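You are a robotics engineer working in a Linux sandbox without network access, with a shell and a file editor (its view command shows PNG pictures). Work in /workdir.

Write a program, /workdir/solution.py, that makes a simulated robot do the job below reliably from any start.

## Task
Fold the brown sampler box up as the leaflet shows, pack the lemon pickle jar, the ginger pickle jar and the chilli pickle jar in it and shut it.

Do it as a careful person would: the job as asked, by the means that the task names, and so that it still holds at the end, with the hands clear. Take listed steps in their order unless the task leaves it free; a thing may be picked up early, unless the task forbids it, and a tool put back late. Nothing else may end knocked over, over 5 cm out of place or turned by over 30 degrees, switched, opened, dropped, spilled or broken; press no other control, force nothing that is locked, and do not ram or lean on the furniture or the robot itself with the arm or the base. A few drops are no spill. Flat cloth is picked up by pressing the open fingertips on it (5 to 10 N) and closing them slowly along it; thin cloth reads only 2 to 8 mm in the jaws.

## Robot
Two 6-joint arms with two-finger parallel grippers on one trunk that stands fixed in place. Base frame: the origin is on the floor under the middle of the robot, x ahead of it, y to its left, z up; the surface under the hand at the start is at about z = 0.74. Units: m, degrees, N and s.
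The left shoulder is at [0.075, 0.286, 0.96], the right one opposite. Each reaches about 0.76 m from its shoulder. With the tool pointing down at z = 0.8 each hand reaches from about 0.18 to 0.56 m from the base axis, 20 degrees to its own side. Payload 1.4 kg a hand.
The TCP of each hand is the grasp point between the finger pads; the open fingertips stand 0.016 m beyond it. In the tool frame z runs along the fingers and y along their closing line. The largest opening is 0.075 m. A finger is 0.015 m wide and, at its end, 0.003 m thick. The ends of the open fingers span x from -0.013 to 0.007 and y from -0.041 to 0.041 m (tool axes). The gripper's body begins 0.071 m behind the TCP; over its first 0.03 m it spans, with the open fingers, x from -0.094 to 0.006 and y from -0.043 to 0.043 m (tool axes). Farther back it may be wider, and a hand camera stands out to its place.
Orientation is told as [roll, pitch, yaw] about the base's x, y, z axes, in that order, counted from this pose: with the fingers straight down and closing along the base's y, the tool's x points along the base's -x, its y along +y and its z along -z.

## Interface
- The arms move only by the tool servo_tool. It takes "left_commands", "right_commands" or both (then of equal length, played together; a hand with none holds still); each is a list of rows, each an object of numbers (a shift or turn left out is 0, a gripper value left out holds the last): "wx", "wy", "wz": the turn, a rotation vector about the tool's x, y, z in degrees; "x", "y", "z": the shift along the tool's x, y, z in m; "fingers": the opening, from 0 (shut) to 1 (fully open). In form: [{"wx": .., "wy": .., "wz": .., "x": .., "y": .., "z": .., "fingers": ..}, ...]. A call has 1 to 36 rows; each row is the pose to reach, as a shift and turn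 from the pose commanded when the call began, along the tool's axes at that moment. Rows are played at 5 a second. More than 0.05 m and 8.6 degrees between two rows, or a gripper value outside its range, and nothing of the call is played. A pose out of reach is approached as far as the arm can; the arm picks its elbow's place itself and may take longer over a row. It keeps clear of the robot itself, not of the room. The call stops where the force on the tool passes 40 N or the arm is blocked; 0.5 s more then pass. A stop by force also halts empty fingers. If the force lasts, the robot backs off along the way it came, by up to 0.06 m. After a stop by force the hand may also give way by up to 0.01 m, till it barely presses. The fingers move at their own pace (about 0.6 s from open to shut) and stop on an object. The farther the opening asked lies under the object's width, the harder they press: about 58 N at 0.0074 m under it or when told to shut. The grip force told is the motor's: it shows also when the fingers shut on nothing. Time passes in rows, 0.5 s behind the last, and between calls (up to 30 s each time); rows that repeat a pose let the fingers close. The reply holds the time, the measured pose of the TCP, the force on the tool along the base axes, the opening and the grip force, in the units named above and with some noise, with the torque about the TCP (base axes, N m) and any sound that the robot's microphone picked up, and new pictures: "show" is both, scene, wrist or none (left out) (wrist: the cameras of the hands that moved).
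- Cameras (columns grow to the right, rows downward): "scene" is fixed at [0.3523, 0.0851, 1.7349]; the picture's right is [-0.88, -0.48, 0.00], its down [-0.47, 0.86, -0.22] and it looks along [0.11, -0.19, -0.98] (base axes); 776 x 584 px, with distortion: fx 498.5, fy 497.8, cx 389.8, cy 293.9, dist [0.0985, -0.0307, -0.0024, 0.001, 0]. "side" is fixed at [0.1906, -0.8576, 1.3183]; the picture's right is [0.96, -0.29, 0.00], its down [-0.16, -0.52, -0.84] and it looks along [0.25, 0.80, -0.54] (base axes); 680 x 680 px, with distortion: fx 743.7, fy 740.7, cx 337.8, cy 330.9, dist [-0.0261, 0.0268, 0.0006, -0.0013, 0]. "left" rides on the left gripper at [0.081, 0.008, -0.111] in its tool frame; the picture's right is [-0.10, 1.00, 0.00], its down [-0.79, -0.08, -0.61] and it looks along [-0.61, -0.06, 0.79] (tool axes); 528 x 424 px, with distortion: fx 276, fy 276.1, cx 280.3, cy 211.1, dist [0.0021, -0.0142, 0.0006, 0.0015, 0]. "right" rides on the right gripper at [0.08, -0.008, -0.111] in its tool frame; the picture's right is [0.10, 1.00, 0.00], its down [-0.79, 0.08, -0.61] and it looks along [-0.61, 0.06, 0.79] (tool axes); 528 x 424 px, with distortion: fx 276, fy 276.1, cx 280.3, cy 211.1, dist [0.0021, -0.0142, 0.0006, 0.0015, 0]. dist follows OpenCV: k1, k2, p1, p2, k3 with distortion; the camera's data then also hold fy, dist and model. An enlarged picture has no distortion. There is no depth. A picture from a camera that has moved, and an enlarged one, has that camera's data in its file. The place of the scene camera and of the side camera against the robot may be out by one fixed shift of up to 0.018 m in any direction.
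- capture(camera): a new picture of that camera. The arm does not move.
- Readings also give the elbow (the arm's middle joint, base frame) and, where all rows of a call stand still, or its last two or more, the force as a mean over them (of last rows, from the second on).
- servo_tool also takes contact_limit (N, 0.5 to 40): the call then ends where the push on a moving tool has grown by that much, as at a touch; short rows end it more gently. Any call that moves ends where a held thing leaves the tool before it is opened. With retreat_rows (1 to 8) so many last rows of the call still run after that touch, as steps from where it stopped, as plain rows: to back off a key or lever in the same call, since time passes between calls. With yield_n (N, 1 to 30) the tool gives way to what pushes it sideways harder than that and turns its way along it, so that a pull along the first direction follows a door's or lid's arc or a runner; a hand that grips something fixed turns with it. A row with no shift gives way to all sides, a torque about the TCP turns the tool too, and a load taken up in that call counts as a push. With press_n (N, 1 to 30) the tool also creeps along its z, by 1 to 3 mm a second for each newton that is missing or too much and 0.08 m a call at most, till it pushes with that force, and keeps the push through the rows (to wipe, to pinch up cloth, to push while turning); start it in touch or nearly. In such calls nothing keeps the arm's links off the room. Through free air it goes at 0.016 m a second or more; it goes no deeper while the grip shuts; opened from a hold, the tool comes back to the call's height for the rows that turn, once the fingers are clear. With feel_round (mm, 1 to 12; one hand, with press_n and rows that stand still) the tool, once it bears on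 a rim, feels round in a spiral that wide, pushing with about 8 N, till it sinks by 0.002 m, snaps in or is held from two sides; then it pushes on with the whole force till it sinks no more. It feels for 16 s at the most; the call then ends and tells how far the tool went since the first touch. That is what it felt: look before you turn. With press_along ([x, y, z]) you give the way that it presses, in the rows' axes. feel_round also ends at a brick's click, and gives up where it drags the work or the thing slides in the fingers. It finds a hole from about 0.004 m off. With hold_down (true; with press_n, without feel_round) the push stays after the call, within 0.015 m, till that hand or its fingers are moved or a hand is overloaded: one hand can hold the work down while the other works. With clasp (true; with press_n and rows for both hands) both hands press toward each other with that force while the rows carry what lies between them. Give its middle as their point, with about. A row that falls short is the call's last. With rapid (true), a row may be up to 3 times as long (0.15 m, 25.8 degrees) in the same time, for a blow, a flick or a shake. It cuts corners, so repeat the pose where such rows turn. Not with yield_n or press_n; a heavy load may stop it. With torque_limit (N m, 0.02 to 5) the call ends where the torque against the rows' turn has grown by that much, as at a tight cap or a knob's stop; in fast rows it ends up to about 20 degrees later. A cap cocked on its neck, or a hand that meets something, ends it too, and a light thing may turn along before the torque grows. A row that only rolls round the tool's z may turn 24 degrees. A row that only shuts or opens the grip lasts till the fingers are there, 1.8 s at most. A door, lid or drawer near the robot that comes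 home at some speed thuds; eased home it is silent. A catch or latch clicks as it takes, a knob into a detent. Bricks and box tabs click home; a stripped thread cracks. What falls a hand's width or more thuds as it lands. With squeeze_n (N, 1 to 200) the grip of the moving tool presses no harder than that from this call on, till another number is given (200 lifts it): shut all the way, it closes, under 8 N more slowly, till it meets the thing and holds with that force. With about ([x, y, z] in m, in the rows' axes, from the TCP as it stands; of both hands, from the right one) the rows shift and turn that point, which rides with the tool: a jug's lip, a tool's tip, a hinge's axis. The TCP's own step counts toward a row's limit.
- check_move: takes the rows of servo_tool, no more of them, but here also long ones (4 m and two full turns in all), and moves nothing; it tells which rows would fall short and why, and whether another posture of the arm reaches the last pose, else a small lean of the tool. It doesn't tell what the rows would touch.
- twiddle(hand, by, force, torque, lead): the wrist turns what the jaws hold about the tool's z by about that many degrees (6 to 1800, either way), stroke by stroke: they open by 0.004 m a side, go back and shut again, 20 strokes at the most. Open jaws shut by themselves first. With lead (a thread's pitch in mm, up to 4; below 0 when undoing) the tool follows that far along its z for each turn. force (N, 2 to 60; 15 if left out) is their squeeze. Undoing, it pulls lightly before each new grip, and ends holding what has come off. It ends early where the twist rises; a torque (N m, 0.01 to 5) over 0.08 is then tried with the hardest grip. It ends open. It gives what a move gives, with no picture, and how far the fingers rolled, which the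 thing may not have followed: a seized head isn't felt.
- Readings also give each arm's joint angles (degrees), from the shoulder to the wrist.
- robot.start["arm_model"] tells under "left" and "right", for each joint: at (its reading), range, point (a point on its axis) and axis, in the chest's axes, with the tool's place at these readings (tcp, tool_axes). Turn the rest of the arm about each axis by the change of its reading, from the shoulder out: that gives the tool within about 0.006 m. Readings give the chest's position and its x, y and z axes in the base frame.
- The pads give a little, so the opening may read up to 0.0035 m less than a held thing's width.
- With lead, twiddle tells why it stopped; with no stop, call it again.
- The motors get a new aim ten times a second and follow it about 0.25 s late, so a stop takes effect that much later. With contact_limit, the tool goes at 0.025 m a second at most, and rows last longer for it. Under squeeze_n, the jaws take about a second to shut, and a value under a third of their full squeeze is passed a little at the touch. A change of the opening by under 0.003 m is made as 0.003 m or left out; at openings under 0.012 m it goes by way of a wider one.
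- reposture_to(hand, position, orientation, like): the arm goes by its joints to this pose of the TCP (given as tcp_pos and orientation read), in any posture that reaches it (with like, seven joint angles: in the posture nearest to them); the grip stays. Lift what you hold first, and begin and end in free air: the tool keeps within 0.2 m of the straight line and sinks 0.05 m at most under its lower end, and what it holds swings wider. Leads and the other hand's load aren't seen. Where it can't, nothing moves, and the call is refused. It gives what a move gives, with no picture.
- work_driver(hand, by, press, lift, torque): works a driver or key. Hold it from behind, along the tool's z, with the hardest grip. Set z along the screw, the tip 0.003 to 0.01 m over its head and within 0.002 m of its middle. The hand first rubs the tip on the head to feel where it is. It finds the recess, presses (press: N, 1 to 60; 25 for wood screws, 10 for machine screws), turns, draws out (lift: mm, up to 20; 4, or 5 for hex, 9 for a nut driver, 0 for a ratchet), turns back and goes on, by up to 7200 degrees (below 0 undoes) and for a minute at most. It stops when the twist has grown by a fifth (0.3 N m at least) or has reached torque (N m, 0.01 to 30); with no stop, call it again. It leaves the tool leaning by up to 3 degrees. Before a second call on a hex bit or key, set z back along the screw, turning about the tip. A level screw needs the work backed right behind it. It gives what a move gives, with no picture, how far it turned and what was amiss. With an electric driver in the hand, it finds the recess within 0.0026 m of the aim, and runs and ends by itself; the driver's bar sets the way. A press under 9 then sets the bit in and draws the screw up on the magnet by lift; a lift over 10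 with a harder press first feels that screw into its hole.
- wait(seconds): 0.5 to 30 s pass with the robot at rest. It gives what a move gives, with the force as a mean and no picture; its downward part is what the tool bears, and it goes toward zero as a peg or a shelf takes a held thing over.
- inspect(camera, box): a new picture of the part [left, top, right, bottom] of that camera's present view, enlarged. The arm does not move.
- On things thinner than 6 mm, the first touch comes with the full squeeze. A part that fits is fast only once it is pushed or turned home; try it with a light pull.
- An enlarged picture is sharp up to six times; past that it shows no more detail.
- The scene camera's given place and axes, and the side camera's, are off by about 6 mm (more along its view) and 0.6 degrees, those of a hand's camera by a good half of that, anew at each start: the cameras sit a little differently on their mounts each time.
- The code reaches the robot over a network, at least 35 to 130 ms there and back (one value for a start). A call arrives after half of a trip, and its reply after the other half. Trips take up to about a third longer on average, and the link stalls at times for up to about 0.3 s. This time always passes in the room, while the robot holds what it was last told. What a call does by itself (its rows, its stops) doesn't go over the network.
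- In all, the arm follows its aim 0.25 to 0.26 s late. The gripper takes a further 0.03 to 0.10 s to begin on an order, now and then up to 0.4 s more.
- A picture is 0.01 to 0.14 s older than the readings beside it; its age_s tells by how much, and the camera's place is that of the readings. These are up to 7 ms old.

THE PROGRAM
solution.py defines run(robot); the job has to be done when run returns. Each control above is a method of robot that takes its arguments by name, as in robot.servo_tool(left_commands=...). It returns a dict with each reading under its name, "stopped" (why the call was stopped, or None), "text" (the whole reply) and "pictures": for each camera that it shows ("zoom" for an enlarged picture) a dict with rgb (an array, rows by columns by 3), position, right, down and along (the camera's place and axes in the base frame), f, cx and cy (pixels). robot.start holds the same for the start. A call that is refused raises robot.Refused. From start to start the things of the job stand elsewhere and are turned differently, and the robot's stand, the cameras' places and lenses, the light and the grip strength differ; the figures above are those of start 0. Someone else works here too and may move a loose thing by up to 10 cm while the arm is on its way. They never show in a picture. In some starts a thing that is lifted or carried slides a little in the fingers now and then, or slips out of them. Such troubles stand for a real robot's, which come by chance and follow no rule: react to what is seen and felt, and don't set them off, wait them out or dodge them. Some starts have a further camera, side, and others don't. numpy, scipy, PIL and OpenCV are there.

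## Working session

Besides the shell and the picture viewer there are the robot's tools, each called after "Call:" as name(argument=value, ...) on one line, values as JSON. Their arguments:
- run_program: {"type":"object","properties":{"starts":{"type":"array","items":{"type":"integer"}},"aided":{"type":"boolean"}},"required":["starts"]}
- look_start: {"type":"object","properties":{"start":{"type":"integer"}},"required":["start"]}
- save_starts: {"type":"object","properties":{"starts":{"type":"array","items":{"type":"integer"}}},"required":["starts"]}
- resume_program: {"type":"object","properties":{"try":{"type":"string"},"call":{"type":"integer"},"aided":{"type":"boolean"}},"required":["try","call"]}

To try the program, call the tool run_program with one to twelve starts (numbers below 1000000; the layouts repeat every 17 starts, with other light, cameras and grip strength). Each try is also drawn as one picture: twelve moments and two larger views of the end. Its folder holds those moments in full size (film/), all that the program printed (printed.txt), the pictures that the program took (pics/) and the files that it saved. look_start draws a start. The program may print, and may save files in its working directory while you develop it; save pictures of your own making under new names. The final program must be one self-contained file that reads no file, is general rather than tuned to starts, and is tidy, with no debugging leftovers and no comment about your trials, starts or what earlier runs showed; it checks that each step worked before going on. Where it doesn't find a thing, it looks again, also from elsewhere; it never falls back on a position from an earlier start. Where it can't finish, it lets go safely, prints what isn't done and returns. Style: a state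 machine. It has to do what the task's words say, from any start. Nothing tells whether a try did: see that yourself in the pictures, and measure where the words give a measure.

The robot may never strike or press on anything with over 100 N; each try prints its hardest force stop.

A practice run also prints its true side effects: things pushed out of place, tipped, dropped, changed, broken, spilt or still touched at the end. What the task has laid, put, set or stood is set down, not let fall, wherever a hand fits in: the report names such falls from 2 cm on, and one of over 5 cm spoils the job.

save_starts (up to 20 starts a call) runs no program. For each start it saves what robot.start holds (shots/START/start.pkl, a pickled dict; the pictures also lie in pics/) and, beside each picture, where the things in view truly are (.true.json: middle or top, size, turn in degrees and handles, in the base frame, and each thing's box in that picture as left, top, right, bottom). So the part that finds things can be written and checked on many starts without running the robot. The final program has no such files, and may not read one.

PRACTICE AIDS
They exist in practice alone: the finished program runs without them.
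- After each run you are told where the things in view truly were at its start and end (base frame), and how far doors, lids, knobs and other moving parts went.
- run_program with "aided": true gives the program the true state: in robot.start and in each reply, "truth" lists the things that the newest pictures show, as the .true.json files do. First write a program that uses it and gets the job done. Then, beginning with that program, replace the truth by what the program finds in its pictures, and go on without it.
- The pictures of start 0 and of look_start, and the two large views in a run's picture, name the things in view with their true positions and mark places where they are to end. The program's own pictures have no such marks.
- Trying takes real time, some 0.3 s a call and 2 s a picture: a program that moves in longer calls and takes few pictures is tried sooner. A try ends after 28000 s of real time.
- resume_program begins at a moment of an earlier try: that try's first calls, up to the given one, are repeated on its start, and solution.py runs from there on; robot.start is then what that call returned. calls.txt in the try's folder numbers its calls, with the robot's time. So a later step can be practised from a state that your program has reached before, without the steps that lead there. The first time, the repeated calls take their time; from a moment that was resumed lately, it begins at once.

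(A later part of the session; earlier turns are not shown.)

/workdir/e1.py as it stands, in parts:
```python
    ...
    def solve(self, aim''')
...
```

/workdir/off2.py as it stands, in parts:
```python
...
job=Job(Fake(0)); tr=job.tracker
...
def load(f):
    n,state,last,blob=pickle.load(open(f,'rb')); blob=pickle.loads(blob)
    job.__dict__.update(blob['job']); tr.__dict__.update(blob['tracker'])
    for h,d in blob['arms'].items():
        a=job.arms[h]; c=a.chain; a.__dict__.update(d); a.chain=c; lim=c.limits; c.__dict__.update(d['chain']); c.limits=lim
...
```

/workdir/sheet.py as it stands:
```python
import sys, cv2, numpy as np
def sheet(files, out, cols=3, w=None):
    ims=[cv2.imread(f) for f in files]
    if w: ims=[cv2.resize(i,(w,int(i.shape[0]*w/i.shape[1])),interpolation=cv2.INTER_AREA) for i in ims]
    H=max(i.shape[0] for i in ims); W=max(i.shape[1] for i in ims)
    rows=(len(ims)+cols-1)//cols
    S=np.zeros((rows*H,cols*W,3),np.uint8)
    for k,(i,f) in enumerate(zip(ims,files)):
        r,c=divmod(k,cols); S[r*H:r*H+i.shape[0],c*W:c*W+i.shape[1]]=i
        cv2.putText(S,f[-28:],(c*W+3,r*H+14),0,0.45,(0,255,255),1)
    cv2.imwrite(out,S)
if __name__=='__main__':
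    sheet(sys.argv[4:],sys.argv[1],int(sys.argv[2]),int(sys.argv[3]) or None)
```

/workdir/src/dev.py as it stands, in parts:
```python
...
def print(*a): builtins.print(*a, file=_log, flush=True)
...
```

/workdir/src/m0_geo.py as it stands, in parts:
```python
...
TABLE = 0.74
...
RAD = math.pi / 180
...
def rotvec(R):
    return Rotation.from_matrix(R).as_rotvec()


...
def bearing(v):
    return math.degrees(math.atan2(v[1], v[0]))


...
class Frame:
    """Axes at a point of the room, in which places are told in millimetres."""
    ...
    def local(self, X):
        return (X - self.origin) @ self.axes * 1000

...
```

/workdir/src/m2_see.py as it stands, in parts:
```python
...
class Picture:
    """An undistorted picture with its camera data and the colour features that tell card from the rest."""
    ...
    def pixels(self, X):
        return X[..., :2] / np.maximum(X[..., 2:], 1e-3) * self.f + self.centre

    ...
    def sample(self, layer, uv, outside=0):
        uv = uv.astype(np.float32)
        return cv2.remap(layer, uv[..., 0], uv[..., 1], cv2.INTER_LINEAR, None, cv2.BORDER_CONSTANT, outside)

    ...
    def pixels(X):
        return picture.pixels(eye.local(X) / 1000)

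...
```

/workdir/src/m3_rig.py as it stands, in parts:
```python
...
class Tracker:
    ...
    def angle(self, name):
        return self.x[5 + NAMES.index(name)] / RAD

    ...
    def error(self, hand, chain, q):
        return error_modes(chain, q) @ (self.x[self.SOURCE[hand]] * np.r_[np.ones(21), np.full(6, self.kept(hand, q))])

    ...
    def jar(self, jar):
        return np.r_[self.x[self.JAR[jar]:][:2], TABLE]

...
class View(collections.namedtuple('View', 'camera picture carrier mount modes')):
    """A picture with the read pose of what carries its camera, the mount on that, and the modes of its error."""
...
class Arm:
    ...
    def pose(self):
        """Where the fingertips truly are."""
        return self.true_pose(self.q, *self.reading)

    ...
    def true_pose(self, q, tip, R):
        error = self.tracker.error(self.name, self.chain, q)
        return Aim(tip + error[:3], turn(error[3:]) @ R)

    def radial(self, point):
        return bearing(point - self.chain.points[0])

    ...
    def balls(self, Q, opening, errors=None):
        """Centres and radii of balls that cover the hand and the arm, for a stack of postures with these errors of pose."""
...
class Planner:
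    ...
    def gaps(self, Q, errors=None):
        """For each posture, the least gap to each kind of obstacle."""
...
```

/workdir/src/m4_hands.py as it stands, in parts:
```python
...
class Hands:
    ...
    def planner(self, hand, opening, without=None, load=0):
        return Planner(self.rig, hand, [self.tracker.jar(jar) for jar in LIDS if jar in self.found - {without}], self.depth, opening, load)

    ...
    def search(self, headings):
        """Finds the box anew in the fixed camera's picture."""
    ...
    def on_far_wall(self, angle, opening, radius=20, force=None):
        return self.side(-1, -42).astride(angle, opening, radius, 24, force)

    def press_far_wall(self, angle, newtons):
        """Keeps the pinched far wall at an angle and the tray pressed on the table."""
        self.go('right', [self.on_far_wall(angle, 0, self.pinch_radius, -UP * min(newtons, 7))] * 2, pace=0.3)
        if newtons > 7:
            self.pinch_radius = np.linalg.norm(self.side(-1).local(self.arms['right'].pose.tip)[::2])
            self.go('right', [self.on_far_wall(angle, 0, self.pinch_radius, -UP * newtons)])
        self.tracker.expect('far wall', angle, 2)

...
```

View /workdir/v/a.png

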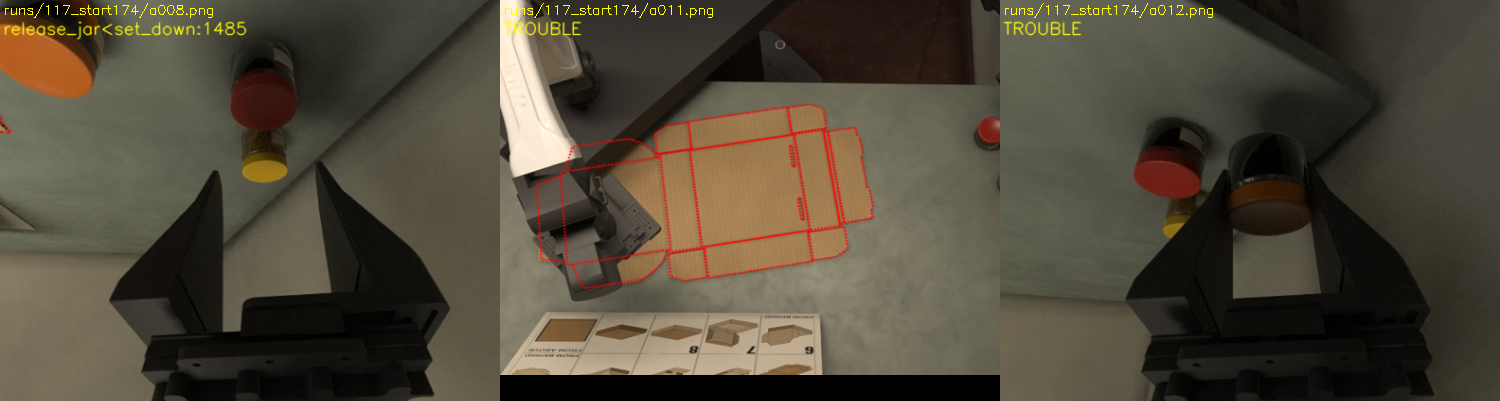

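```bash
cd /workdir; ls runs/117_start174/film | head -20; sed -n 36,44p runs/117_start174/calls.txt | cut -c1-260; python3 - <<'E'
import cv2,glob
f=sorted(glob.glob('/workdir/runs/117_start174/film/*'))
im=cv2.imread('/workdir/runs/117_start174/film.png'); print(im.shape); h,w=im.shape[:2]
cv2.imwrite('/workdir/v/a.png',cv2.resize(im[int(h*.55):],None,fx=1300/w,fy=1300/w,interpolation=cv2.INTER_AREA))
E
```

```text
00_0s.png
01_18s.png
02_35s.png
03_44s.png
04_65s.png
05_81s.png
06_100s.png
07_119s.png
08_144s.png
09_158s.png
10_194s.png
11_211s.png
36 68.9 s servo_tool
37 70.5 s servo_tool
38 74.6 s servo_tool
39 75.8 s servo_tool
40 75.8 s inspect
41 76.0 s capture
42 76.1 s capture
43 80.2 s servo_tool
44 81.4 s servo_tool
(1000, 1280, 3)
```

View /workdir/v/a.png

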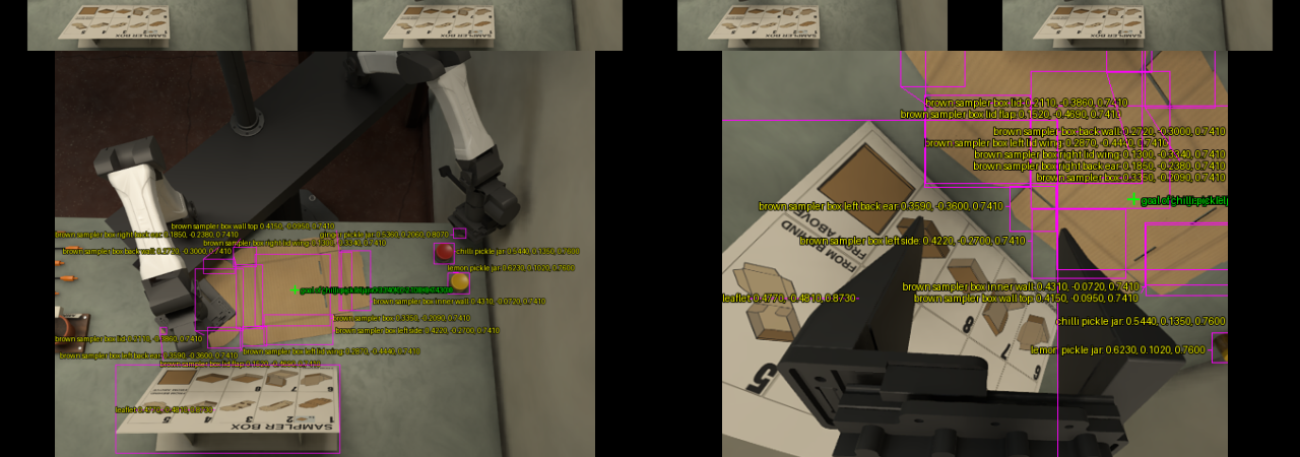

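```bash
cd /workdir; ls runs/117_start174/pics | sed -n 40,70p | tr '\n' ' '; python3 - <<'E'
import cv2,glob,numpy as np
a=cv2.imread('/workdir/runs/117_start174/film/11_211s.png'); print(a.shape)
h,w=a.shape[:2]; c=a[int(h*.15):int(h*.75),int(w*.6):]; c=cv2.resize(c,None,fx=520/c.shape[0],fy=520/c.shape[0],interpolation=cv2.INTER_CUBIC); c=(255*(c/255.)**.6).astype(np.uint8)
out=[c]
for f in ('/workdir/shots/4/pics/000_side.png',):
    b=cv2.imread(f)
    if b is not None: out.append(cv2.resize(b,(520,520)))
cv2.imwrite('/workdir/v/a.png',np.hstack(out))
E
```

```text
050_left.png 051_right.json 051_right.png 060_zoom.json 060_zoom.png 063_left.json 063_left.png 064_zoom.json 064_zoom.png 068_right.json 068_right.png 069_zoom.json 069_zoom.png 071_scene.json 071_scene.png 073_left.json 073_left.png 076_left.json 076_left.png 082_zoom.json 082_zoom.png 083_left.json 083_left.png 084_right.json 084_right.png 092_zoom.json 092_zoom.png 095_left.json 095_left.png 096_zoom.json 096_zoom.png (400, 640, 3)
```

View /workdir/v/a.png

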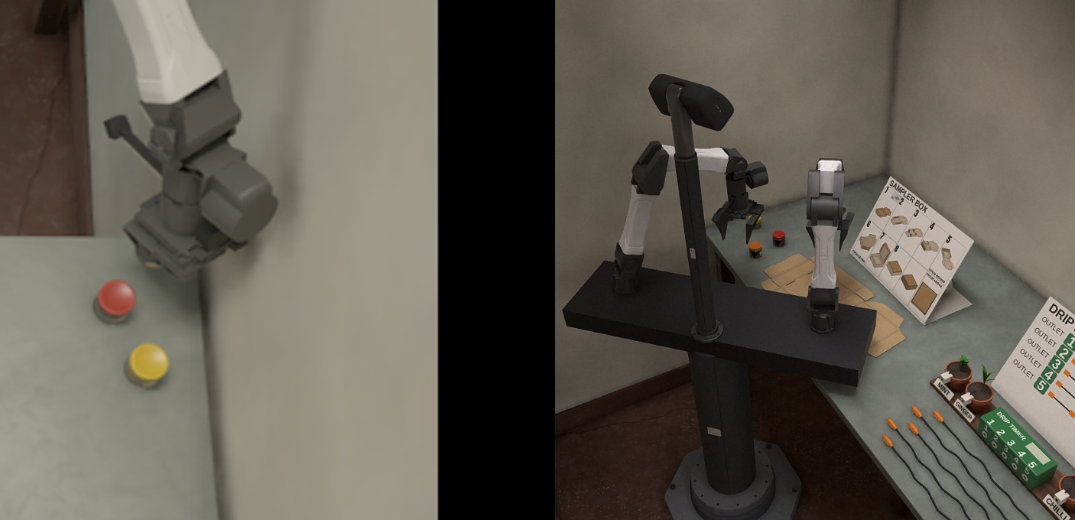

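```bash
cd /workdir; cat > t62.py <<'E'
from off2 import *
load('runs/117_start174/snap042.pkl'); a=job.arms['left']; print(job.depth, np.degrees(a.q), a.pose.tip*1000, tr.jar('chilli')*1000, tr.jar('ginger')*1000)
print('az',bearing(-a.pose.R[:,0]),'radial',a.radial(a.pose.tip),'pitch',math.degrees(math.acos(-a.pose.R[2,2])))
C,r=a.balls(a.q[None],43); s=(C[0,:,0]+C[0,:,1]+r*1.414); 
for k in np.argsort(-s)[:5]: print(k,C[0,k]*1000,r[k]*1000,round(s[k],3))
print({k:round(v[0]*1000) for k,v in job.planner('left',43,'ginger').gaps(a.q[None]).items()})
d=json.load(open('runs/117_start174/pics/071_scene.json')); d['rgb']=cv2.imread('runs/117_start174/pics/071_scene.png')[:,:,::-1]; p=Picture(d)
eye=View('scene',p,Frame(p.position,p.axes),(np.zeros(3),np.eye(3)),np.diag([0.008]*3+[.6*RAD]*3)); eye=tr.eye(eye)
A,B=np.meshgrid(np.arange(.6,.95,.001),np.arange(.2,.7,.001)); G=np.stack([(A+B)/2,(A-B)/2,A*0+TABLE],-1)
im=p.sample(p.rgb,p.pixels(eye.local(G)/1000))[:,:,::-1].copy(); im=(255*(im/255.)**.6).astype(np.uint8)
for k in range(0,350,50): cv2.line(im,(k,0),(k,12),(0,0,255)); cv2.putText(im,'%d'%(600+k),(k,24),0,.4,(0,0,255))
cv2.imwrite('v/a.png',im)
E
python3 t62.py
```

```text
0.7647241006275077 [11. 45. 81. 34. 90.  2.] [541. 211. 796.] [548. 137. 740.] [468.  47. 740.]
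az -10.705059232658277 radial -10.52697305560865 pitch 20.137999357143215
41 [ 596.  198. 1009.] 38.0 0.848
12 [578. 228. 914.] 22.0 0.837
10 [589. 231. 893.] 12.0 0.837
9 [577. 233. 872.] 11.0 0.826
40 [554. 206. 994.] 45.0 0.824
{'table': 55, 'wall': -9, 'jar': 31, 'leaflet': 302, 'chest': 217, 'head': 191, 'card': 38, 'arm': 494}
```

View /workdir/v/a.png

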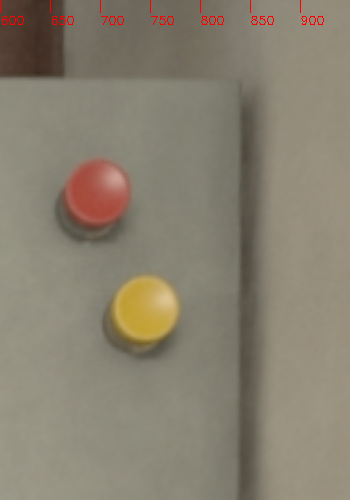

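```bash
cd /workdir; sed -n 1,200p runs/117_start183/log.txt | cut -c1-150 | awk 'NR<62' | grep -v "^== claw\|^== side"; cat t45.py
```

```text
== survey call 0 t0 cpu1
  a0 S survey:1619 s0.61 z0 box(503 -160 65 t0) err(-6 3 0.7)
  a1 R survey:1626 s0.77 z1 err(-3 3 0.7)
  a3 L survey:1626 s0.69 z8 err(-8 1 0.7)
== clear_table call 18 t45 cpu10
   ! leaflet [ 613. -308.  -34.]
== clear_table call 33 t84 cpu18
== pull_blank call 37 t98 cpu21
  a12 SR approach<pull_blank:1683 0:13.9/0.64 15:14.1/0.64
  a14 SR pull_blank:1688 0:12.7/0.67 box(388 -110 66 t0)
== clear_table call 45 t116 cpu25
  a20 R claw_wall:1726 0:6.2/0.73 [Fwa 25] Fwa=26-1
   ! claw_wall:1723 stopped in row 8 (right hand): the held thing left the tool
  a22 R claw_wall:1726 0:5.6/0.72 [Fwa 54] Fwa=56-2 box(394 -111 66 t0)
== pinch_wall call 72 t176 cpu31
  a24 R pinch_wall:1737 0:4.7/0.66 15:4.3/0.65 Fwa=86-0
  a25 SR carry<pinch_wall:1738 0:6.8/0.60 15:6.8/0.60 box(398 -117 46 t0) err(-5 -0 0.5)
== bend_wall call 79 t186 cpu35
  a27 RS bend_wall:1753 0:3.5/0.99 [Fwa 72] Fwa=86-14 FFea=-3+3 FBea=-4+4 err(-8 3 0.5)
  a29 SR approach<claw_wall:1710 0:9.9/0.72 Fwa=86-5 err(-7 0 0.9)
  a31 R claw_wall:1726 0:4.5/0.76 [Nwa 25] Nwa=23+2
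  a33 R claw_wall:1726 0:3.6/0.77 [Nwa 39] Nwa=40-1 box(396 -114 47 t0) err(-7 -2 -0.1)
== pinch_wall call 105 t272 cpu45
  a35 R pinch_wall:1737 0:1.2/0.53 15:1.2/0.53 Nwa=86+2 err(-9 -1 -1.0)
  a36 SR carry<pinch_wall:1738 0:7.2/0.50 15:7.8/0.51 box(414 -54 55 t0)
== bend_wall call 112 t282 cpu48
  a38 RS bend_wall:1753 0:14.1/0.67 [Nwa 88] Fwa=85-1 NFea=-7+7 NBea=-7+7
== back_ears call 117 t305 cpu51
  a40 L approach<hold_down:1259 0:1.7/0.61 15:1.5/0.60 err(-7 0 0.3)
  a41 R approach<fold_ear:1787 0:3.8/0.58 15:3.8/0.58 Nwa=85-1
  a42 LRS fold_ear:1790 0:15.6/0.66 [NBea 92] Nwa=76-2 NBea=90+1
  a45 R approach<fold_ear:1787 0:6.5/0.66 Fwa=85-4
  a46 LRS fold_ear:1790 0:13.2/0.52 15:14.0/0.51 [FBea 92] Fwa=71-2 FBea=90+2
== front_ears call 136 t364 cpu71
TROUBLE a jar stands in the way [('front_ears', 1778), ('carry', 1332)]
  a50-52  Fwa=68+0
front_ears: a jar stands in the way
== recover call 145 t372 cpu72
  a53 S look_round:2244 0:3.8/0.57 15:3.8/0.57 Nwa=76+1
  a54 LS look_round:2250 0:14.0/0.56 15:14.3/0.56 FBea=89-3 NBea=90-87
  a56 RS look_round:2250 0:14.8/0.60 15:14.7/0.60 FBea=89+5
== clear_table call 158 t434 cpu111
== back_ears call 162 t443 cpu113
  a60 SL approach<hold_down:1259 0:3.7/0.56 15:3.6/0.55
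  a62 L approach<hold_down:1259 0:3.7/0.56 15:3.6/0.55
  a63 R approach<fold_ear:1787 0:5.7/0.63 15:5.7/0.63 Nwa=76-1
  a64 LRS fold_ear:1790 0:15.5/0.68 [NBea 97] NBea=94+2
== front_ears call 175 t473 cpu123
  a67 R approach<take_far_wall:1289 0:11.9/0.75 FBea=89+2
TROUBLE a jar stands in the way [('front_ears', 1778), ('carry', 1332)]
  a68-70  box(418 -55 57 t0) err(-11 2 -0.4)
exec(open('off2.py').read())
lay=pickle.load(open('lay.pkl','rb'))
for i in range(17):
    L=lay[i]; mk(L['box']); jars=L['jars']
    J=list(jars.items()) if isinstance(jars,dict) else list(zip(LIDS,jars))
    job.found=set(LIDS)
    for (k,p),n in zip(J,LIDS): tr.put_jar(n,np.array(p),1)
    job.depth=max([0.70]+[tr.jar(j)[:2].sum()+.035 for j in LIDS])
    job.done=set(); tr.leaflet=pickle.load(open('leaf.pkl','rb'))[i]
    g=[(job.grasps(j)[:1] or [None])[0] for j in LIDS]
    wy=job.jars_near(job.swept(CLAW_PLACE,EAR_PLACE,ROLL_PLACE),0.031)
    job.found=set(LIDS)-set(wy)
    nxt=job.side_walls().__name__
    print(i,np.round(L['box'],2).tolist(),nxt,job.hook,wy,[None if x is None else (round(x[0]),x[1][0],x[2][0],x[3]) for x in g])
for h in HANDS: print(h,chk(h,[REST[h]]))
```

```bash
cd /workdir; R=runs/117_start183; python3 sheet.py v/a.png 3 520 $R/a036.png $R/a046.png $R/a048.png $R/a053.png $R/a054.png $R/a056.png
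```

```text
(no output)
```

View /workdir/v/a.png

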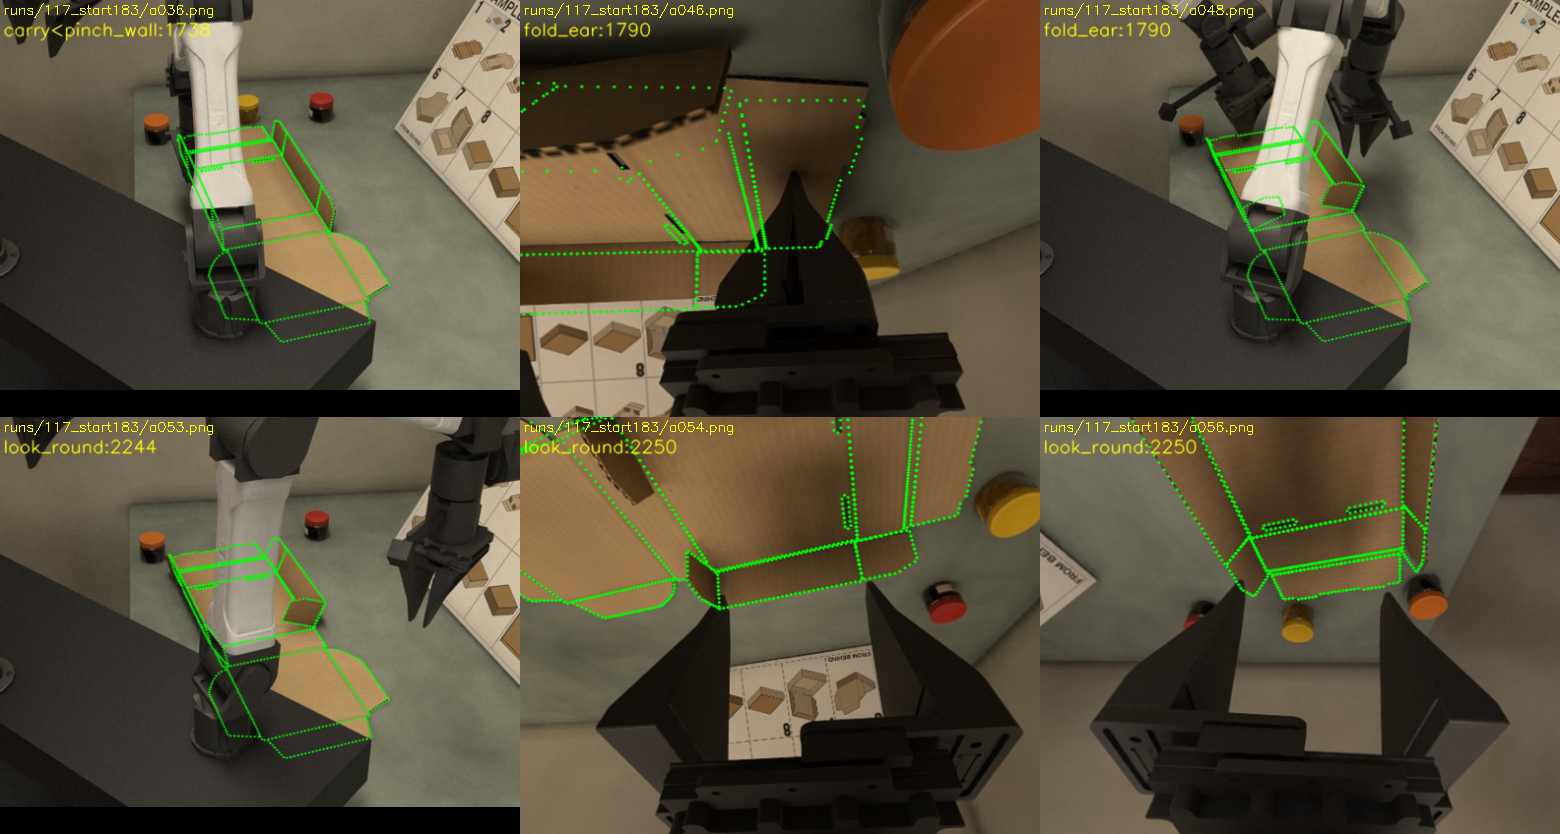

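```bash
cd /workdir; awk '/^== back_ears/{f=1} f' runs/117_start186/log.txt | cut -c1-170 | head -36; grep -n "" runs/117_start186/trace.txt | awk -F'[: ]' '$2>=152 && $2<=178' | cut -d: -f2- | cut -c1-110
```

```text
== back_ears call 101 t241 cpu47
  a37 SR carry<place_tray:1772 0:17.3/0.63 15:17.3/0.63 Fwa=79-5 box(415 -67 55 t0)
  a39 L approach<hold_down:1259 0:5.5/0.69 Nwa=84-0
  a40 R approach<fold_ear:1787 0:4.5/0.61 15:4.6/0.61 err(-9 12 0.1)
  a41 LRS fold_ear:1790 0:27.1/0.58 15:27.3/0.59 [NBea 91] Nwa=75-2 NBea=90+1
  a44 R approach<fold_ear:1787 0:4.0/0.59 15:4.6/0.61
  a45 LRS fold_ear:1790 0:24.2/0.59 15:24.2/0.61 [FBea 92] Fwa=74-5 FBea=91+2
== front_ears call 129 t320 cpu77
  a49 SR carry<front_ears:1778 0:23.6/0.75 box(408 -58 55 t0)
  a51 SR carry<front_ears:1778 0:23.6/0.76 err(-13 13 -0.0)
  a53 L approach<fold_ear:1787 0:7.3/0.79 Fwa=84+1
  a54 LRS fold_ear:1790 0:27.3/0.67 [NFea 82] FBea=91-1 NFea=81+0
  a57 L approach<fold_ear:1787 0:4.7/0.74 Fwa=84-2
  a58 LRS fold_ear:1790 0:28.3/0.69 [FFea 93] FFea=90+3
== roll_front call 155 t373 cpu92
  a61 SR carry<roll_front:1866 0:0.0/0.00 15:9.7/0.69 bac=7-6 Nwa=73-5 box(374 -112 54 t7)
  a63 SR carry<roll_front:1866 0:5.4/0.54 15:5.4/0.55 bac=9-9 Fwa=87-3 NFea=81+4 NBea=90-2 box(362 -128 54 t9) err(-17 11 0.5)
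  a65 SL approach<get_under_front:1846 0:4.2/0.52 15:4.8/0.54
  a67 L approach<get_under_front:1846 0:4.2/0.52 15:4.8/0.54
  a68 SL approach<get_under_front:1849 0:3.2/0.51 15:4.0/0.53 Nwa=85-6
  a70 L approach<get_under_front:1849 0:3.2/0.51 15:4.0/0.53
   ! press_far_wall<roll_front:1877 stopped in row 1 (right hand): the force on the tool passed its limit at 42 N
TROUBLE stopped in row 1 (right hand): the force on the tool passed its limit at 42 N (the readings are from after the stop); the commanded pose is now the measured one [
  a71-73  fro=89-89 top=5-5 inn=4-4 bac=0-0 Fwa=88-12 Nwa=82-4 NFea=89-4 box(358 -130 55 t0) err(-13 13 -0.5)
roll_front: stopped in row 1 (right hand): the force on the tool passed its limit at 42 N (the readings are from after the stop); the commanded pose is now the measured o
== recover call 179 t422 cpu105
  a74 S look_round:2244 0:8.2/0.61 15:10.1/0.66 inn=1-1 Fwa=85-10 NBea=90-5 box(329 -163 57 t0)
  a75 LS look_round:2250 0:23.6/0.76 fro=48+4 top=1+2 inn=1-13 FFea=90+8 NFea=81+5
== clear_table call 198 t509 cpu164
== roll_front call 199 t509 cpu165
  a80 R approach<take_far_wall:1289 0:8.4/0.69 Fwa=85-6 NBea=90-2
  a81 SR carry<roll_front:1866 0:16.2/0.69 Fwa=78-2 box(342 -140 55 t0)
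   ! press_far_wall<roll_front:1877 stopped in row 1 (right hand): the force on the tool passed its limit at 41 N
TROUBLE stopped in row 1 (right hand): the force on the tool passed its limit at 41 N (the readings are from after the stop); the commanded pose is now the measured one [
  a83-85  fro=90-39 top=5-1 inn=4-16 Fwa=87-11 NFea=91-6
roll_front: stopped in row 1 (right hand): the force on the tool passed its limit at 41 N (the readings are from after the stop); the commanded pose is now the measured o
155 press_far_wall<front_ears:1782 r tip[-40. -85.  16.] F[-12.  -1.  29.] |31| w2.1 g51
156 carry<roll_front:1866 r tip[-115.  -88.   20.] F[ 4. -1. 15.] |15| w2.1 g52
159 carry<roll_front:1866 r tip[-69. -86.  23.] F[ 1.  1. 12.] |12| w2.1 g51
162 travel<approach:1241 l tip[ 44. 113.  67.] F[1. 4. 0.] |5| w0.0 g36
165 get_under_front:1847 l tip[ 45. 115.  65.] F[-1. -1. -3.] |3| w0.0 g36
166 travel<approach:1241 l tip[205.  25.  70.] F[-3.  7.  1.] |7| w0.0 g36
169 get_under_front:1851 r tip[-50. -86.  39.] F[ 1. -0. -0.] |1| w2.1 g51
170 get_under_front:1852 l tip[168.  25.   9.] F[ 3. -6. -4.] |8| w0.0 g36
171 get_under_front:1853 r tip[-47. -88.  27.] F[ 0. -2. -1.] |3| w2.1 g51
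172 press_far_wall<roll_front:1875 r tip[-47. -84.  11.] F[-9. -4. 29.] |31| w2.2 g51
173 press_far_wall<roll_front:1875 r tip[-50. -83.   9.] F[-5. -5. 30.] |31| w2.1 g51
174 roll_front:1876 l tip[81. 26. 85.] F[ 1.  2. -1.] |2| w0.0 g36
175 press_far_wall<roll_front:1877 r tip[-49. -80.  10.] F[-11.  -2.  35.] |37| w2.1 g51
176 press_far_wall<roll_front:1877 r tip[-45. -84.  15.] F[-6.  2. 25.] |26| w2.1 g51
```

```bash
cd /workdir; R=runs/117_start186; python3 sheet.py v/a.png 3 520 $R/a049.png $R/a061.png $R/a063.png $R/a064.png $R/a065.png $R/a066.png; grep -n "" runs/117_start186/trace.txt | awk -F'[: ]' '$2>=129 && $2<=141' | cut -d: -f2- | cut -c1-110;  grep "err(" $R/log.txt | head -12 | cut -c1-130
```

```text
129 lift_off<back_ears:1765 l tip[166.  17.  74.] F[ 0.  0. -2.] |2| w0.0 g39
130 travel<rest:1164 l tip[193. 297. 210.] F[ 2. -2.  2.] |4| w0.0 g40
131 travel<approach:1241 r tip[ -43. -113.   79.] F[-3.  3.  1.] |4| w39.4 g0
133 take_far_wall<front_ears:1777 r tip[-43. -87.  14.] F[ 3. -4. -2.] |5| w39.4 g0
134 pinch<take_far_wall:1292 r tip[-44. -87.  13.] F[-1.  0.  0.] |1| w2.1 g51
135 carry<front_ears:1778 r tip[-43. -68.  10.] F[-3. -4. 17.] |18| w2.1 g51
138 carry<front_ears:1778 r tip[-43. -82.  11.] F[-2. -6. 23.] |23| w2.1 g51
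141 press_far_wall<front_ears:1779 r tip[-42. -83.  12.] F[-6. -3. 24.] |25| w2.1 g51
  a0 S survey:1619 s0.77 z0 box(338 -38 52 t0) err(5 -2 0.7)
  a3 L survey:1626 s0.74 z2 err(2 1 0.9)
  a5 S find_jars<clear_table:1636 s0.78 z0 err(2 3 0.5)
  a10 SR approach<claw_wall:1710 0:13.7/0.68 err(-2 7 0.1)
  a12 R claw_wall:1726 0:0.0/0.00 15:4.6/0.63 [Fwa 20] Fwa=20+0 box(346 -55 57 t0) err(-4 7 -0.6)
  a14 R claw_wall:1726 0:2.3/0.74 [Fwa 38] Fwa=42-4 box(351 -64 61 t0) err(-2 13 -2.0)
  a16 R pinch_wall:1737 0:2.7/0.59 15:2.7/0.59 Fwa=86+3 err(-5 7 -0.4)
  a17 SR carry<pinch_wall:1738 0:18.7/0.71 Fwa=84+2 box(395 -114 47 t0) err(-2 1 -0.3)
  a30 SR carry<pinch_wall:1738 0:18.0/0.82 Fwa=84-8 Nwa=80-2 box(416 -73 54 t0) err(-6 7 0.6)
  a32 SR carry<pinch_wall:1738 0:19.5/0.50 15:19.6/0.50 Nwa=75-3 err(-7 10 0.7)
  a40 R approach<fold_ear:1787 0:4.5/0.61 15:4.6/0.61 err(-9 12 0.1)
  a51 SR carry<front_ears:1778 0:23.6/0.76 err(-13 13 -0.0)
```

View /workdir/v/a.png

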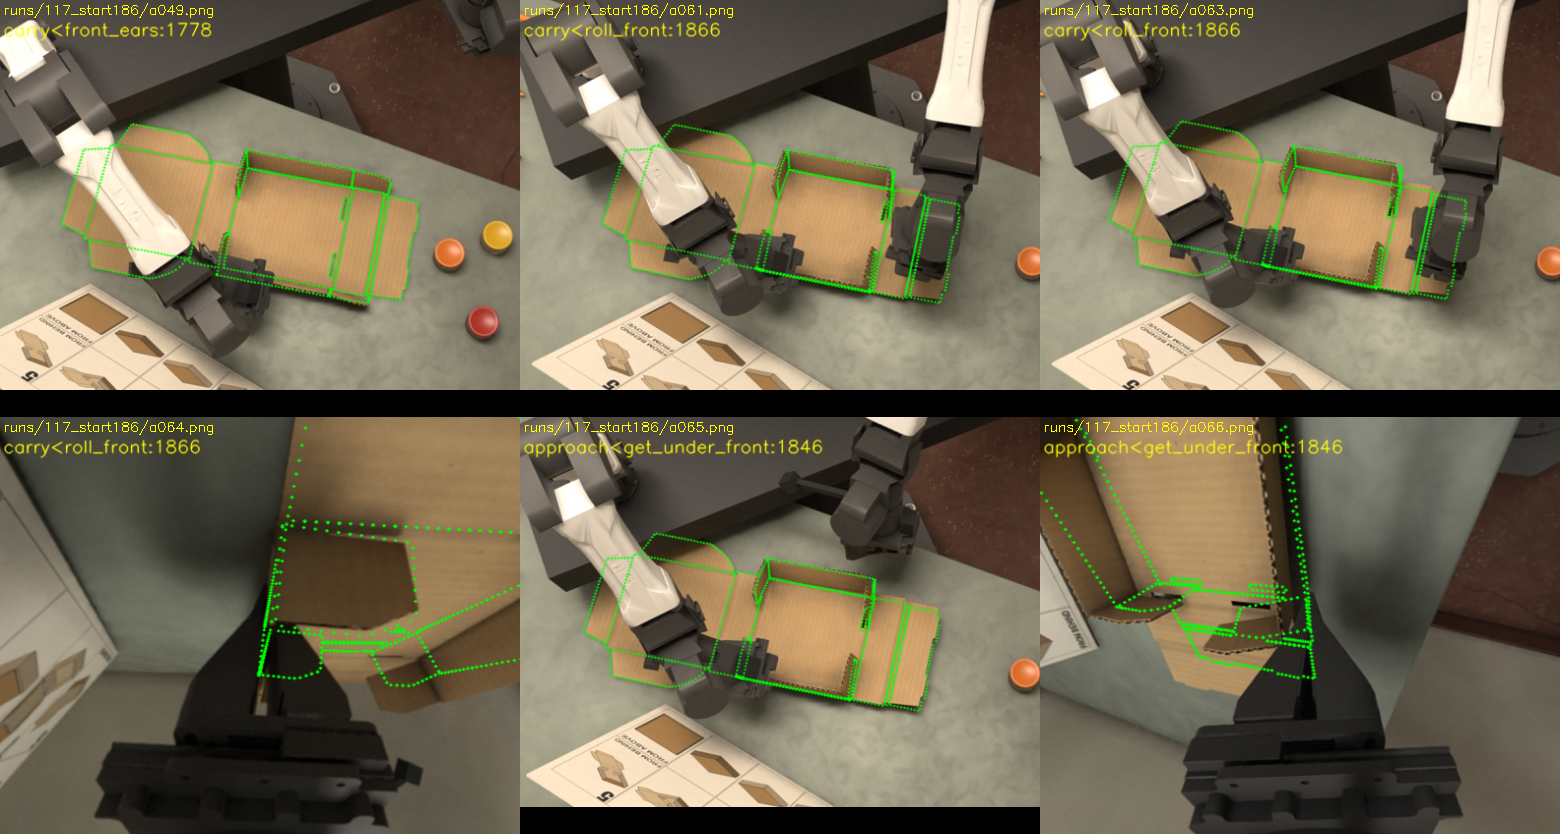

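```bash
cd /workdir; for d in runs/117_start1{71,75,78,80,82,86} runs/115_start1{47,50,53,55,56,68}; do echo -n "${d#runs/} "; grep -E "carry<(front_ears|roll_front)|press_far_wall|pinch<take_far" $d/trace.txt | head -13 | python3 -c "
import sys,re
o=[]
for l in sys.stdin:
    t=re.search(r'tip\[(.*?)\]',l)[1].replace('.',' ').split(); F=re.search(r'F\[(.*?)\]',l)[1].replace('.',' ').split()
    o.append('%s z%s F%s'%(l.split()[1][:2],t[2],F[2]))
print(' | '.join(o))"; done; sed -n 110,184p src/m0_geo.py
```

```text
117_start171 pi z19 F-1 | ca z18 F1 | pr z18 F7 | pr z17 F14 | pr z20 F3 | ca z19 F2 | pr z18 F12 | pr z17 F20 | pr z18 F14 | pr z17 F20 | pr z19 F10
117_start175 pi z20 F1 | ca z20 F5 | pr z20 F11 | pr z20 F14 | pr z23 F11 | ca z24 F6 | pr z21 F18 | pr z20 F18 | pr z21 F21 | pr z21 F19 | pr z22 F13
117_start178 pi z22 F1 | ca z21 F1 | pr z22 F7 | pr z21 F13 | pr z24 F5 | ca z24 F1 | pr z22 F11 | pr z21 F19 | pr z23 F14 | pr z22 F25 | pr z23 F7
117_start180 pi z20 F2 | ca z20 F2 | pr z21 F10 | pr z20 F12 | pr z23 F8 | ca z24 F5 | pr z21 F12 | pr z20 F15 | pr z22 F14 | pr z21 F20 | pr z23 F4
117_start182 pi z22 F1 | ca z22 F1 | pr z21 F6 | pr z21 F13 | pr z23 F5 | ca z22 F1 | pr z21 F11 | pr z20 F18 | pr z22 F10 | pr z21 F18 | pr z22 F4
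117_start186 pi z13 F1 | pi z13 F0 | ca z10 F17 | ca z11 F23 | pr z12 F24 | pr z9 F29 | pr z16 F29 | ca z20 F15 | ca z23 F12 | pr z11 F29 | pr z9 F30 | pr z10 F35 | pr z15 F25
115_start147 pi z21 F0 | ca z21 F1 | pr z22 F8 | pr z21 F14 | pr z25 F4 | ca z25 F2 | pr z22 F13 | pr z22 F16 | pr z23 F15 | pr z22 F21 | pr z24 F5
115_start150 pi z20 F1 | pi z21 F1 | ca z21 F1 | pr z22 F8 | pr z21 F11 | pr z25 F6 | ca z24 F-1 | pr z22 F12 | pr z21 F18 | pr z22 F13 | pr z22 F14 | pr z23 F4
115_start153 pi z20 F-0 | ca z20 F3 | pr z21 F8 | pr z20 F11 | pr z23 F4 | ca z23 F2 | pr z21 F8 | pr z20 F13 | pr z21 F15 | pr z20 F19 | pr z22 F8 | pi z22 F1 | pr z21 F6
115_start155 pi z20 F1 | ca z19 F5 | pr z20 F8 | pr z20 F10 | pr z23 F6 | ca z23 F6 | pr z20 F13 | pr z20 F18 | pr z21 F17 | pr z20 F19 | pr z21 F12
115_start156 pi z21 F1 | ca z21 F3 | pr z21 F7 | pr z20 F12 | pr z23 F8 | ca z23 F4 | pr z21 F14 | pr z20 F23 | pr z21 F14 | pr z21 F19 | pr z22 F7
115_start168 pi z23 F0 | ca z22 F3 | pr z23 F10 | pr z22 F14 | pr z26 F12 | ca z27 F9 | pr z24 F15 | pr z23 F20 | pr z24 F19 | pr z24 F21 | pr z25 F7
        """The jaws parallel to a panel at this angle, pitched over towards the camera."""
        c, s = cs(pitch)
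        return self.aim(tip, -way(angle) * c - ALONG * s, ALONG, opening, force, at)

    def astride(self, angle, opening, radius, pitch=0, force=None):
        return self.jaws(way(angle) * radius, angle, opening, pitch, force)

    def finger(self, tip, angle, gap, opening=None, pitch=0, force=None):
        """The same, told by the tip of the finger on the inside (gap > 0) or on the outside (gap < 0)."""
        opening = abs(gap) if opening is None else opening
        return self.jaws(tip + way(angle - 90) * gap / 2, angle, opening, pitch, force, tip)


def lying(x, y, heading):
    """The frame of the box when it lies at this place."""
    return Frame([x, y, TABLE], rot(UP, heading))


class Chain:
    """Forward and inverse kinematics of one arm, from the robot's own arm model."""
    JOINTS = [0, 1, 3, 4, 5, 6]
    ELBOW_STRAIGHT, ELBOW_EASY = 17, 33

    def __init__(self, model, chest):
        self.zero = np.array(model['at'])[self.JOINTS] * RAD
        self.limits = (np.array(model['range'])[self.JOINTS] + (1, -1)) * RAD
        self.limits[2, 0] = self.ELBOW_STRAIGHT * RAD
        self.points = np.array(model['point'])[self.JOINTS] + chest
        self.axes = unit(np.array(model['axis'])[self.JOINTS])
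        self.skews = np.array([skew(axis) for axis in self.axes])
        u, _, v = np.linalg.svd(np.array(model['tool_axes']).T)
        self.tool = u @ v
        self.tip = np.array(model['tcp']) + chest + self.tool[:, 2] * TIP

    def forward(self, q):
        """Fingertips, tool axes and each joint's point and axis; q may be a stack of postures."""
        d = (q - self.zero)[..., None, None]
        turns = np.eye(3) + np.sin(d) * self.skews + (1 - np.cos(d)) * (self.skews @ self.skews)
        R, t, points, axes = np.eye(3) + 0 * d[..., 0, :, :], 0, [], []
        for i in range(6):
            points.append(R @ self.points[i] + t)
            axes.append(R @ self.axes[i])
            R = R @ turns[..., i, :, :]
            t = points[-1] - R @ self.points[i]
        return R @ self.tip + t, R @ self.tool, np.stack(points, -2), np.stack(axes, -2)

    def jacobian(self, q):
        tip, R, points, axes = self.forward(q)
        return tip, R, np.vstack([np.cross(axes, tip - points).T, axes.T])

    def inverse(self, tip, R, q=None):
        """The joint angles that come nearest to a pose, in its place before its turn, and their margin:
        the least distance to a limit in degrees or, below zero, the miss in units of 2 mm and 5 degrees."""
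        if q is None:
            azimuth, found = bearing(tip - R[:, 2] * 0.17 - self.points[0]) * RAD * np.sign(self.axes[0][2]), []
            for roll in (0, -1.3, 1.3):
                found.append(self.inverse(tip, R, [azimuth, 0.6, 1.7, 0.5, 1.57, roll]))
                if found[-1][1] > -1:
                    break
            return max(found, key=lambda solution: solution[1])
        low, high = self.limits.T
        q = np.clip(q, low, high)
        for per_radian in (100, 1 / (5 * RAD)):
            weights = np.repeat([500, per_radian], 3)
            for _ in range(15):
                reached, axes, J = self.jacobian(q)
                error, J = np.r_[tip - reached, rotvec(R @ axes.T)] * weights, J * weights[:, None]
                if np.linalg.norm(error) < 0.05:
                    return q, np.minimum(q - low, high - q).min() / RAD
                for _ in range(3):
                    dq = np.linalg.solve(J.T @ J + 10 * np.eye(6), J.T @ error)
                    J[:, (q <= low) & (dq < 0) | (q >= high) & (dq > 0)] = 0
                if np.abs(dq).max() < 1e-4:
                    break
                q = np.clip(q + dq * min(1, 0.4 / np.abs(dq).max()), low, high)
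```

```bash
cd /workdir; grep -n reposture runs/117_start186/calls.txt | head -20 | tr '\n' ';'; echo; grep -c reposture runs/117_*/calls.txt; cat > t63.py <<'E'
from off2 import *
for f in sorted(glob.glob('runs/117_start186/snap*.pkl'))[:26]:
    load(f); n,state,last,_=pickle.load(open(f,'rb'))
    print(n,state,' '.join('%s d%s %.1fdeg %s'%(h[0],np.round((a.reading[0]-a.command[0])*1000),np.linalg.norm(rotvec(a.reading[1]@a.command[1].T))/RAD,'STOPPED'*a.stopped) for h,a in job.arms.items()))
E
python3 t63.py; sed -n 1,400p runs/117_start186/log.txt | grep '!' | head -5
```

```text
187:187 431.3 s reposture_to;191:191 463.6 s reposture_to;224:224 540.2 s reposture_to;228:228 559.6 s reposture_to;264:264 640.7 s reposture_to;287:287 724.3 s reposture_to;
runs/117_start171/calls.txt:1
runs/117_start174/calls.txt:7
runs/117_start175/calls.txt:5
runs/117_start178/calls.txt:2
runs/117_start180/calls.txt:0
runs/117_start182/calls.txt:1
runs/117_start183/calls.txt:2
runs/117_start186/calls.txt:6
0 survey l d[0. 0. 0.] 0.0deg  r d[0. 0. 0.] 0.0deg 
18 clear_table l d[ 0. -0.  0.] 0.1deg  r d[-0.  1. -0.] 0.5deg 
30 clear_table l d[ 1. -1.  1.] 0.2deg  r d[-0.  1. -0.] 0.5deg 
31 claw_wall l d[ 1. -1.  1.] 0.2deg  r d[-0.  1. -0.] 0.5deg 
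41 claw_wall l d[ 1. -1.  1.] 0.2deg  r d[ 0. -2. -2.] 0.8deg 
50 claw_wall l d[ 1. -1.  1.] 0.2deg  r d[ 0.  0. -1.] 0.2deg 
52 pinch_wall l d[ 1. -1.  1.] 0.2deg  r d[0. 0. 1.] 0.4deg 
59 bend_wall l d[ 1. -1.  1.] 0.2deg  r d[-0.  9.  4.] 2.5deg 
64 claw_wall l d[ 1. -1.  1.] 0.2deg  r d[-1. -1. -3.] 0.2deg 
74 claw_wall l d[ 1. -1.  1.] 0.2deg  r d[-1. -2. -0.] 0.3deg 
83 claw_wall l d[ 1. -1.  1.] 0.2deg  r d[-1.  0. -0.] 0.3deg 
85 pinch_wall l d[ 1. -1.  1.] 0.2deg  r d[0. 0. 0.] 0.2deg 
96 bend_wall l d[ 1. -1.  1.] 0.2deg  r d[  9. -11.   7.] 4.3deg 
101 back_ears l d[ 1. -1.  1.] 0.1deg  r d[-0. -0. -1.] 0.4deg 
129 front_ears l d[-1. -0. -1.] 0.1deg  r d[-1.  1.  0.] 0.6deg 
155 roll_front l d[-0.  1. -2.] 0.4deg  r d[ 1.  0. 11.] 0.8deg 
179 recover l d[ 4.  6. -4.] 2.0deg  r d[0. 0. 0.] 0.0deg STOPPED
198 clear_table l d[ 1. -0. -0.] 0.5deg  r d[ 0.  0. -0.] 0.2deg 
199 roll_front l d[ 1. -0. -0.] 0.5deg  r d[ 0.  0. -0.] 0.2deg 
216 recover l d[ 4.  6. -5.] 1.6deg  r d[0. 0. 0.] 0.0deg STOPPED
235 clear_table l d[ 0. -0. -1.] 0.2deg  r d[ 0. -0. -0.] 0.2deg 
236 roll_front l d[ 0. -0. -1.] 0.2deg  r d[ 0. -0. -0.] 0.2deg 
256 recover l d[ 4.  6. -5.] 2.1deg  r d[0. 0. 0.] 0.0deg STOPPED
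274 clear_table l d[0. 3. 2.] 1.7deg  r d[-0. -0. -1.] 0.1deg 
275 roll_front l d[0. 3. 2.] 1.7deg  r d[-0. -0. -1.] 0.1deg 
   ! leaflet [ 544. -236.  -54.]
   ! press_far_wall<roll_front:1877 stopped in row 1 (right hand): the force on the tool passed its limit at 42 N
   ! press_far_wall<roll_front:1877 stopped in row 1 (right hand): the force on the tool passed its limit at 41 N
   ! press_far_wall<roll_front:1877 stopped in row 1 (right hand): the force on the tool passed its limit at 43 N
   ! press_far_wall<roll_front:1877 stopped in row 1 (right hand): the force on the tool passed its limit at 40 N
```

```bash
cd /workdir; cat > t63.py <<'E'
from off2 import *
for run,n in (('186',101),('186',129),('186',155),('171',157)):
    load('runs/117_start%s/snap%03d.pkl'%(run,n)); a=job.arms['right']; B=tr.box
    aim=job.on_far_wall(tr.angle('far wall'),40); q,m,(t,R)=a.solve(aim)
    print(run,n,'box',tr.x[:3]*1000,np.round(tr.x[3:5]/RAD,1).tolist(),'ang',round(tr.angle('far wall')),'aim',B.local(aim.tip),'m',round(m,1),'q',np.degrees(q),'err',tr.error('right',a.chain,q)*np.repeat([1000,57],3),'true',B.local(a.true_pose(q,t,R).tip),'r',round(job.pinch_radius,1))
    print('   x',np.round(tr.x[20:26],1).tolist(),np.round(tr.x[53:80],1).tolist())
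E
python3 t63.py; grep -n "" runs/117_start186/trace.txt | awk -F'[: ]' '$2>=86 && $2<=112' | cut -d: -f2- | cut -c1-100
```

```text
186 101 box [409. -67. 740.] [-0.0, 0.2] ang 77 aim [-42. -86.  21.] m 65.2 q [ 15.  38. 104.  17.  68. -32.] err [-14. -10.  -8.  -1.   9.   3.] true [-44. -86.  14.] r 20
   x [-3.7, 0.5, -1.1, 1.0, -1.5, -0.4] [3.8, 0.2, -0.3, -0.7, -0.6, -1.4, 4.7, -1.6, -1.3, 0.1, -0.8, 0.5, -0.8, 1.4, -0.1, 0.0, -0.1, -1.2, -1.7, 0.3, 0.1, 0.3, -1.6, 0.4, -0.2, 2.4, 0.7]
186 129 box [408. -56. 740.] [-0.0, 0.2] ang 69 aim [-42. -89.  20.] m 58.3 q [ 13.  44.  95.  28.  61. -36.] err [-12.  -0.  -6.  -0.   9.   2.] true [-43. -88.  13.] r 12.5
   x [-4.0, 0.7, -1.2, 0.9, -1.5, -0.7] [4.5, 0.6, -0.4, -0.3, -0.2, -0.6, 5.0, -1.4, -1.0, 0.5, -0.6, 0.7, -0.4, 0.6, -0.0, 0.0, 0.2, -1.5, -1.5, 0.1, 0.7, 1.0, 1.6, -0.7, -0.1, 0.8, -0.4]
186 155 box [396. -45. 740.] [-0.0, 0.3] ang 84 aim [-42. -84.  21.] m 60.5 q [ 21.  33. 114.   7.  75. -28.] err [ -9.  -6. -10.  -2.   9.   3.] true [-42. -86.  14.] r 10.9
   x [-4.5, 0.9, -1.2, 0.9, -1.5, -0.8] [4.1, 0.7, -0.2, -0.2, -0.4, -0.2, 4.9, -1.3, -0.9, 0.3, -1.5, 1.0, -0.9, 0.9, 0.2, 0.0, -0.3, -2.0, -0.5, -0.4, 1.0, 3.8, 0.2, 3.2, 1.6, -0.1, 0.5]
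171 157 box [408. -51. 740.] [-0.2, 0.1] ang 71 aim [-42. -88.  20.] m 50.6 q [ 14.  47.  90.  36.  60. -36.] err [ 3. -3.  2. -0.  1. -1.] true [-42. -88.  20.] r 20
   x [-1.6, -0.8, -0.5, 1.9, -0.3, 0.5] [0.5, -0.7, 0.2, -0.1, -0.2, 0.2, 0.2, 0.2, 0.5, -0.2, 0.5, -0.2, -0.5, 0.6, 0.0, 0.0, 0.3, -0.4, -1.0, -0.3, -0.1, 0.7, 0.7, -0.2, 0.2, 0.2, -1.1]
86 pinch_wall:1732 r tip[-51. 103.   3.] F[-6.  5. 23.] |24| w54.6 g0
87 pinch_wall:1733 r tip[-50.  77.  12.] F[ 1.  1. -0.] |1| w8.1 g3
88 pinch<pinch_wall:1734 r tip[-48.  76.  11.] F[-2.  1.  2.] |3| w2.1 g51
91 carry<pinch_wall:1738 r tip[-13. 105.   9.] F[-5. -2. 15.] |16| w2.1 g52
94 carry<pinch_wall:1738 r tip[-48.  86.   8.] F[-3. -1. 15.] |16| w2.2 g51
97 bend_wall:1748 r tip[-52.  70.  11.] F[-1.  3.  7.] |8| w2.2 g51
99 bend_wall:1751 r tip[-49.  89.  78.] F[ 3. -2. -3.] |4| w30.1 g0
102 travel<approach:1241 r tip[ -44. -102.   82.] F[-4.  3.  1.] |6| w40.0 g0
104 take_far_wall<place_tray:1771 r tip[-43. -86.  14.] F[ 4. -4. -2.] |6| w40.0 g0
105 pinch<take_far_wall:1292 r tip[-44. -85.  13.] F[ 0. -1.  1.] |1| w2.1 g51
106 carry<place_tray:1772 r tip[-34. -75.  11.] F[-6. -1. 13.] |14| w2.1 g51
109 let_go<place_tray:1773 r tip[-54. -84.  77.] F[ 4. -4. -1.] |6| w28.1 g0
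110 travel<rest:1164 r tip[-377.  -93.  202.] F[ 1. -2. -1.] |2| w28.1 g0
111 travel<approach:1241 l tip[165.  19.  62.] F[ 0. -4.  1.] |4| w0.0 g39
```

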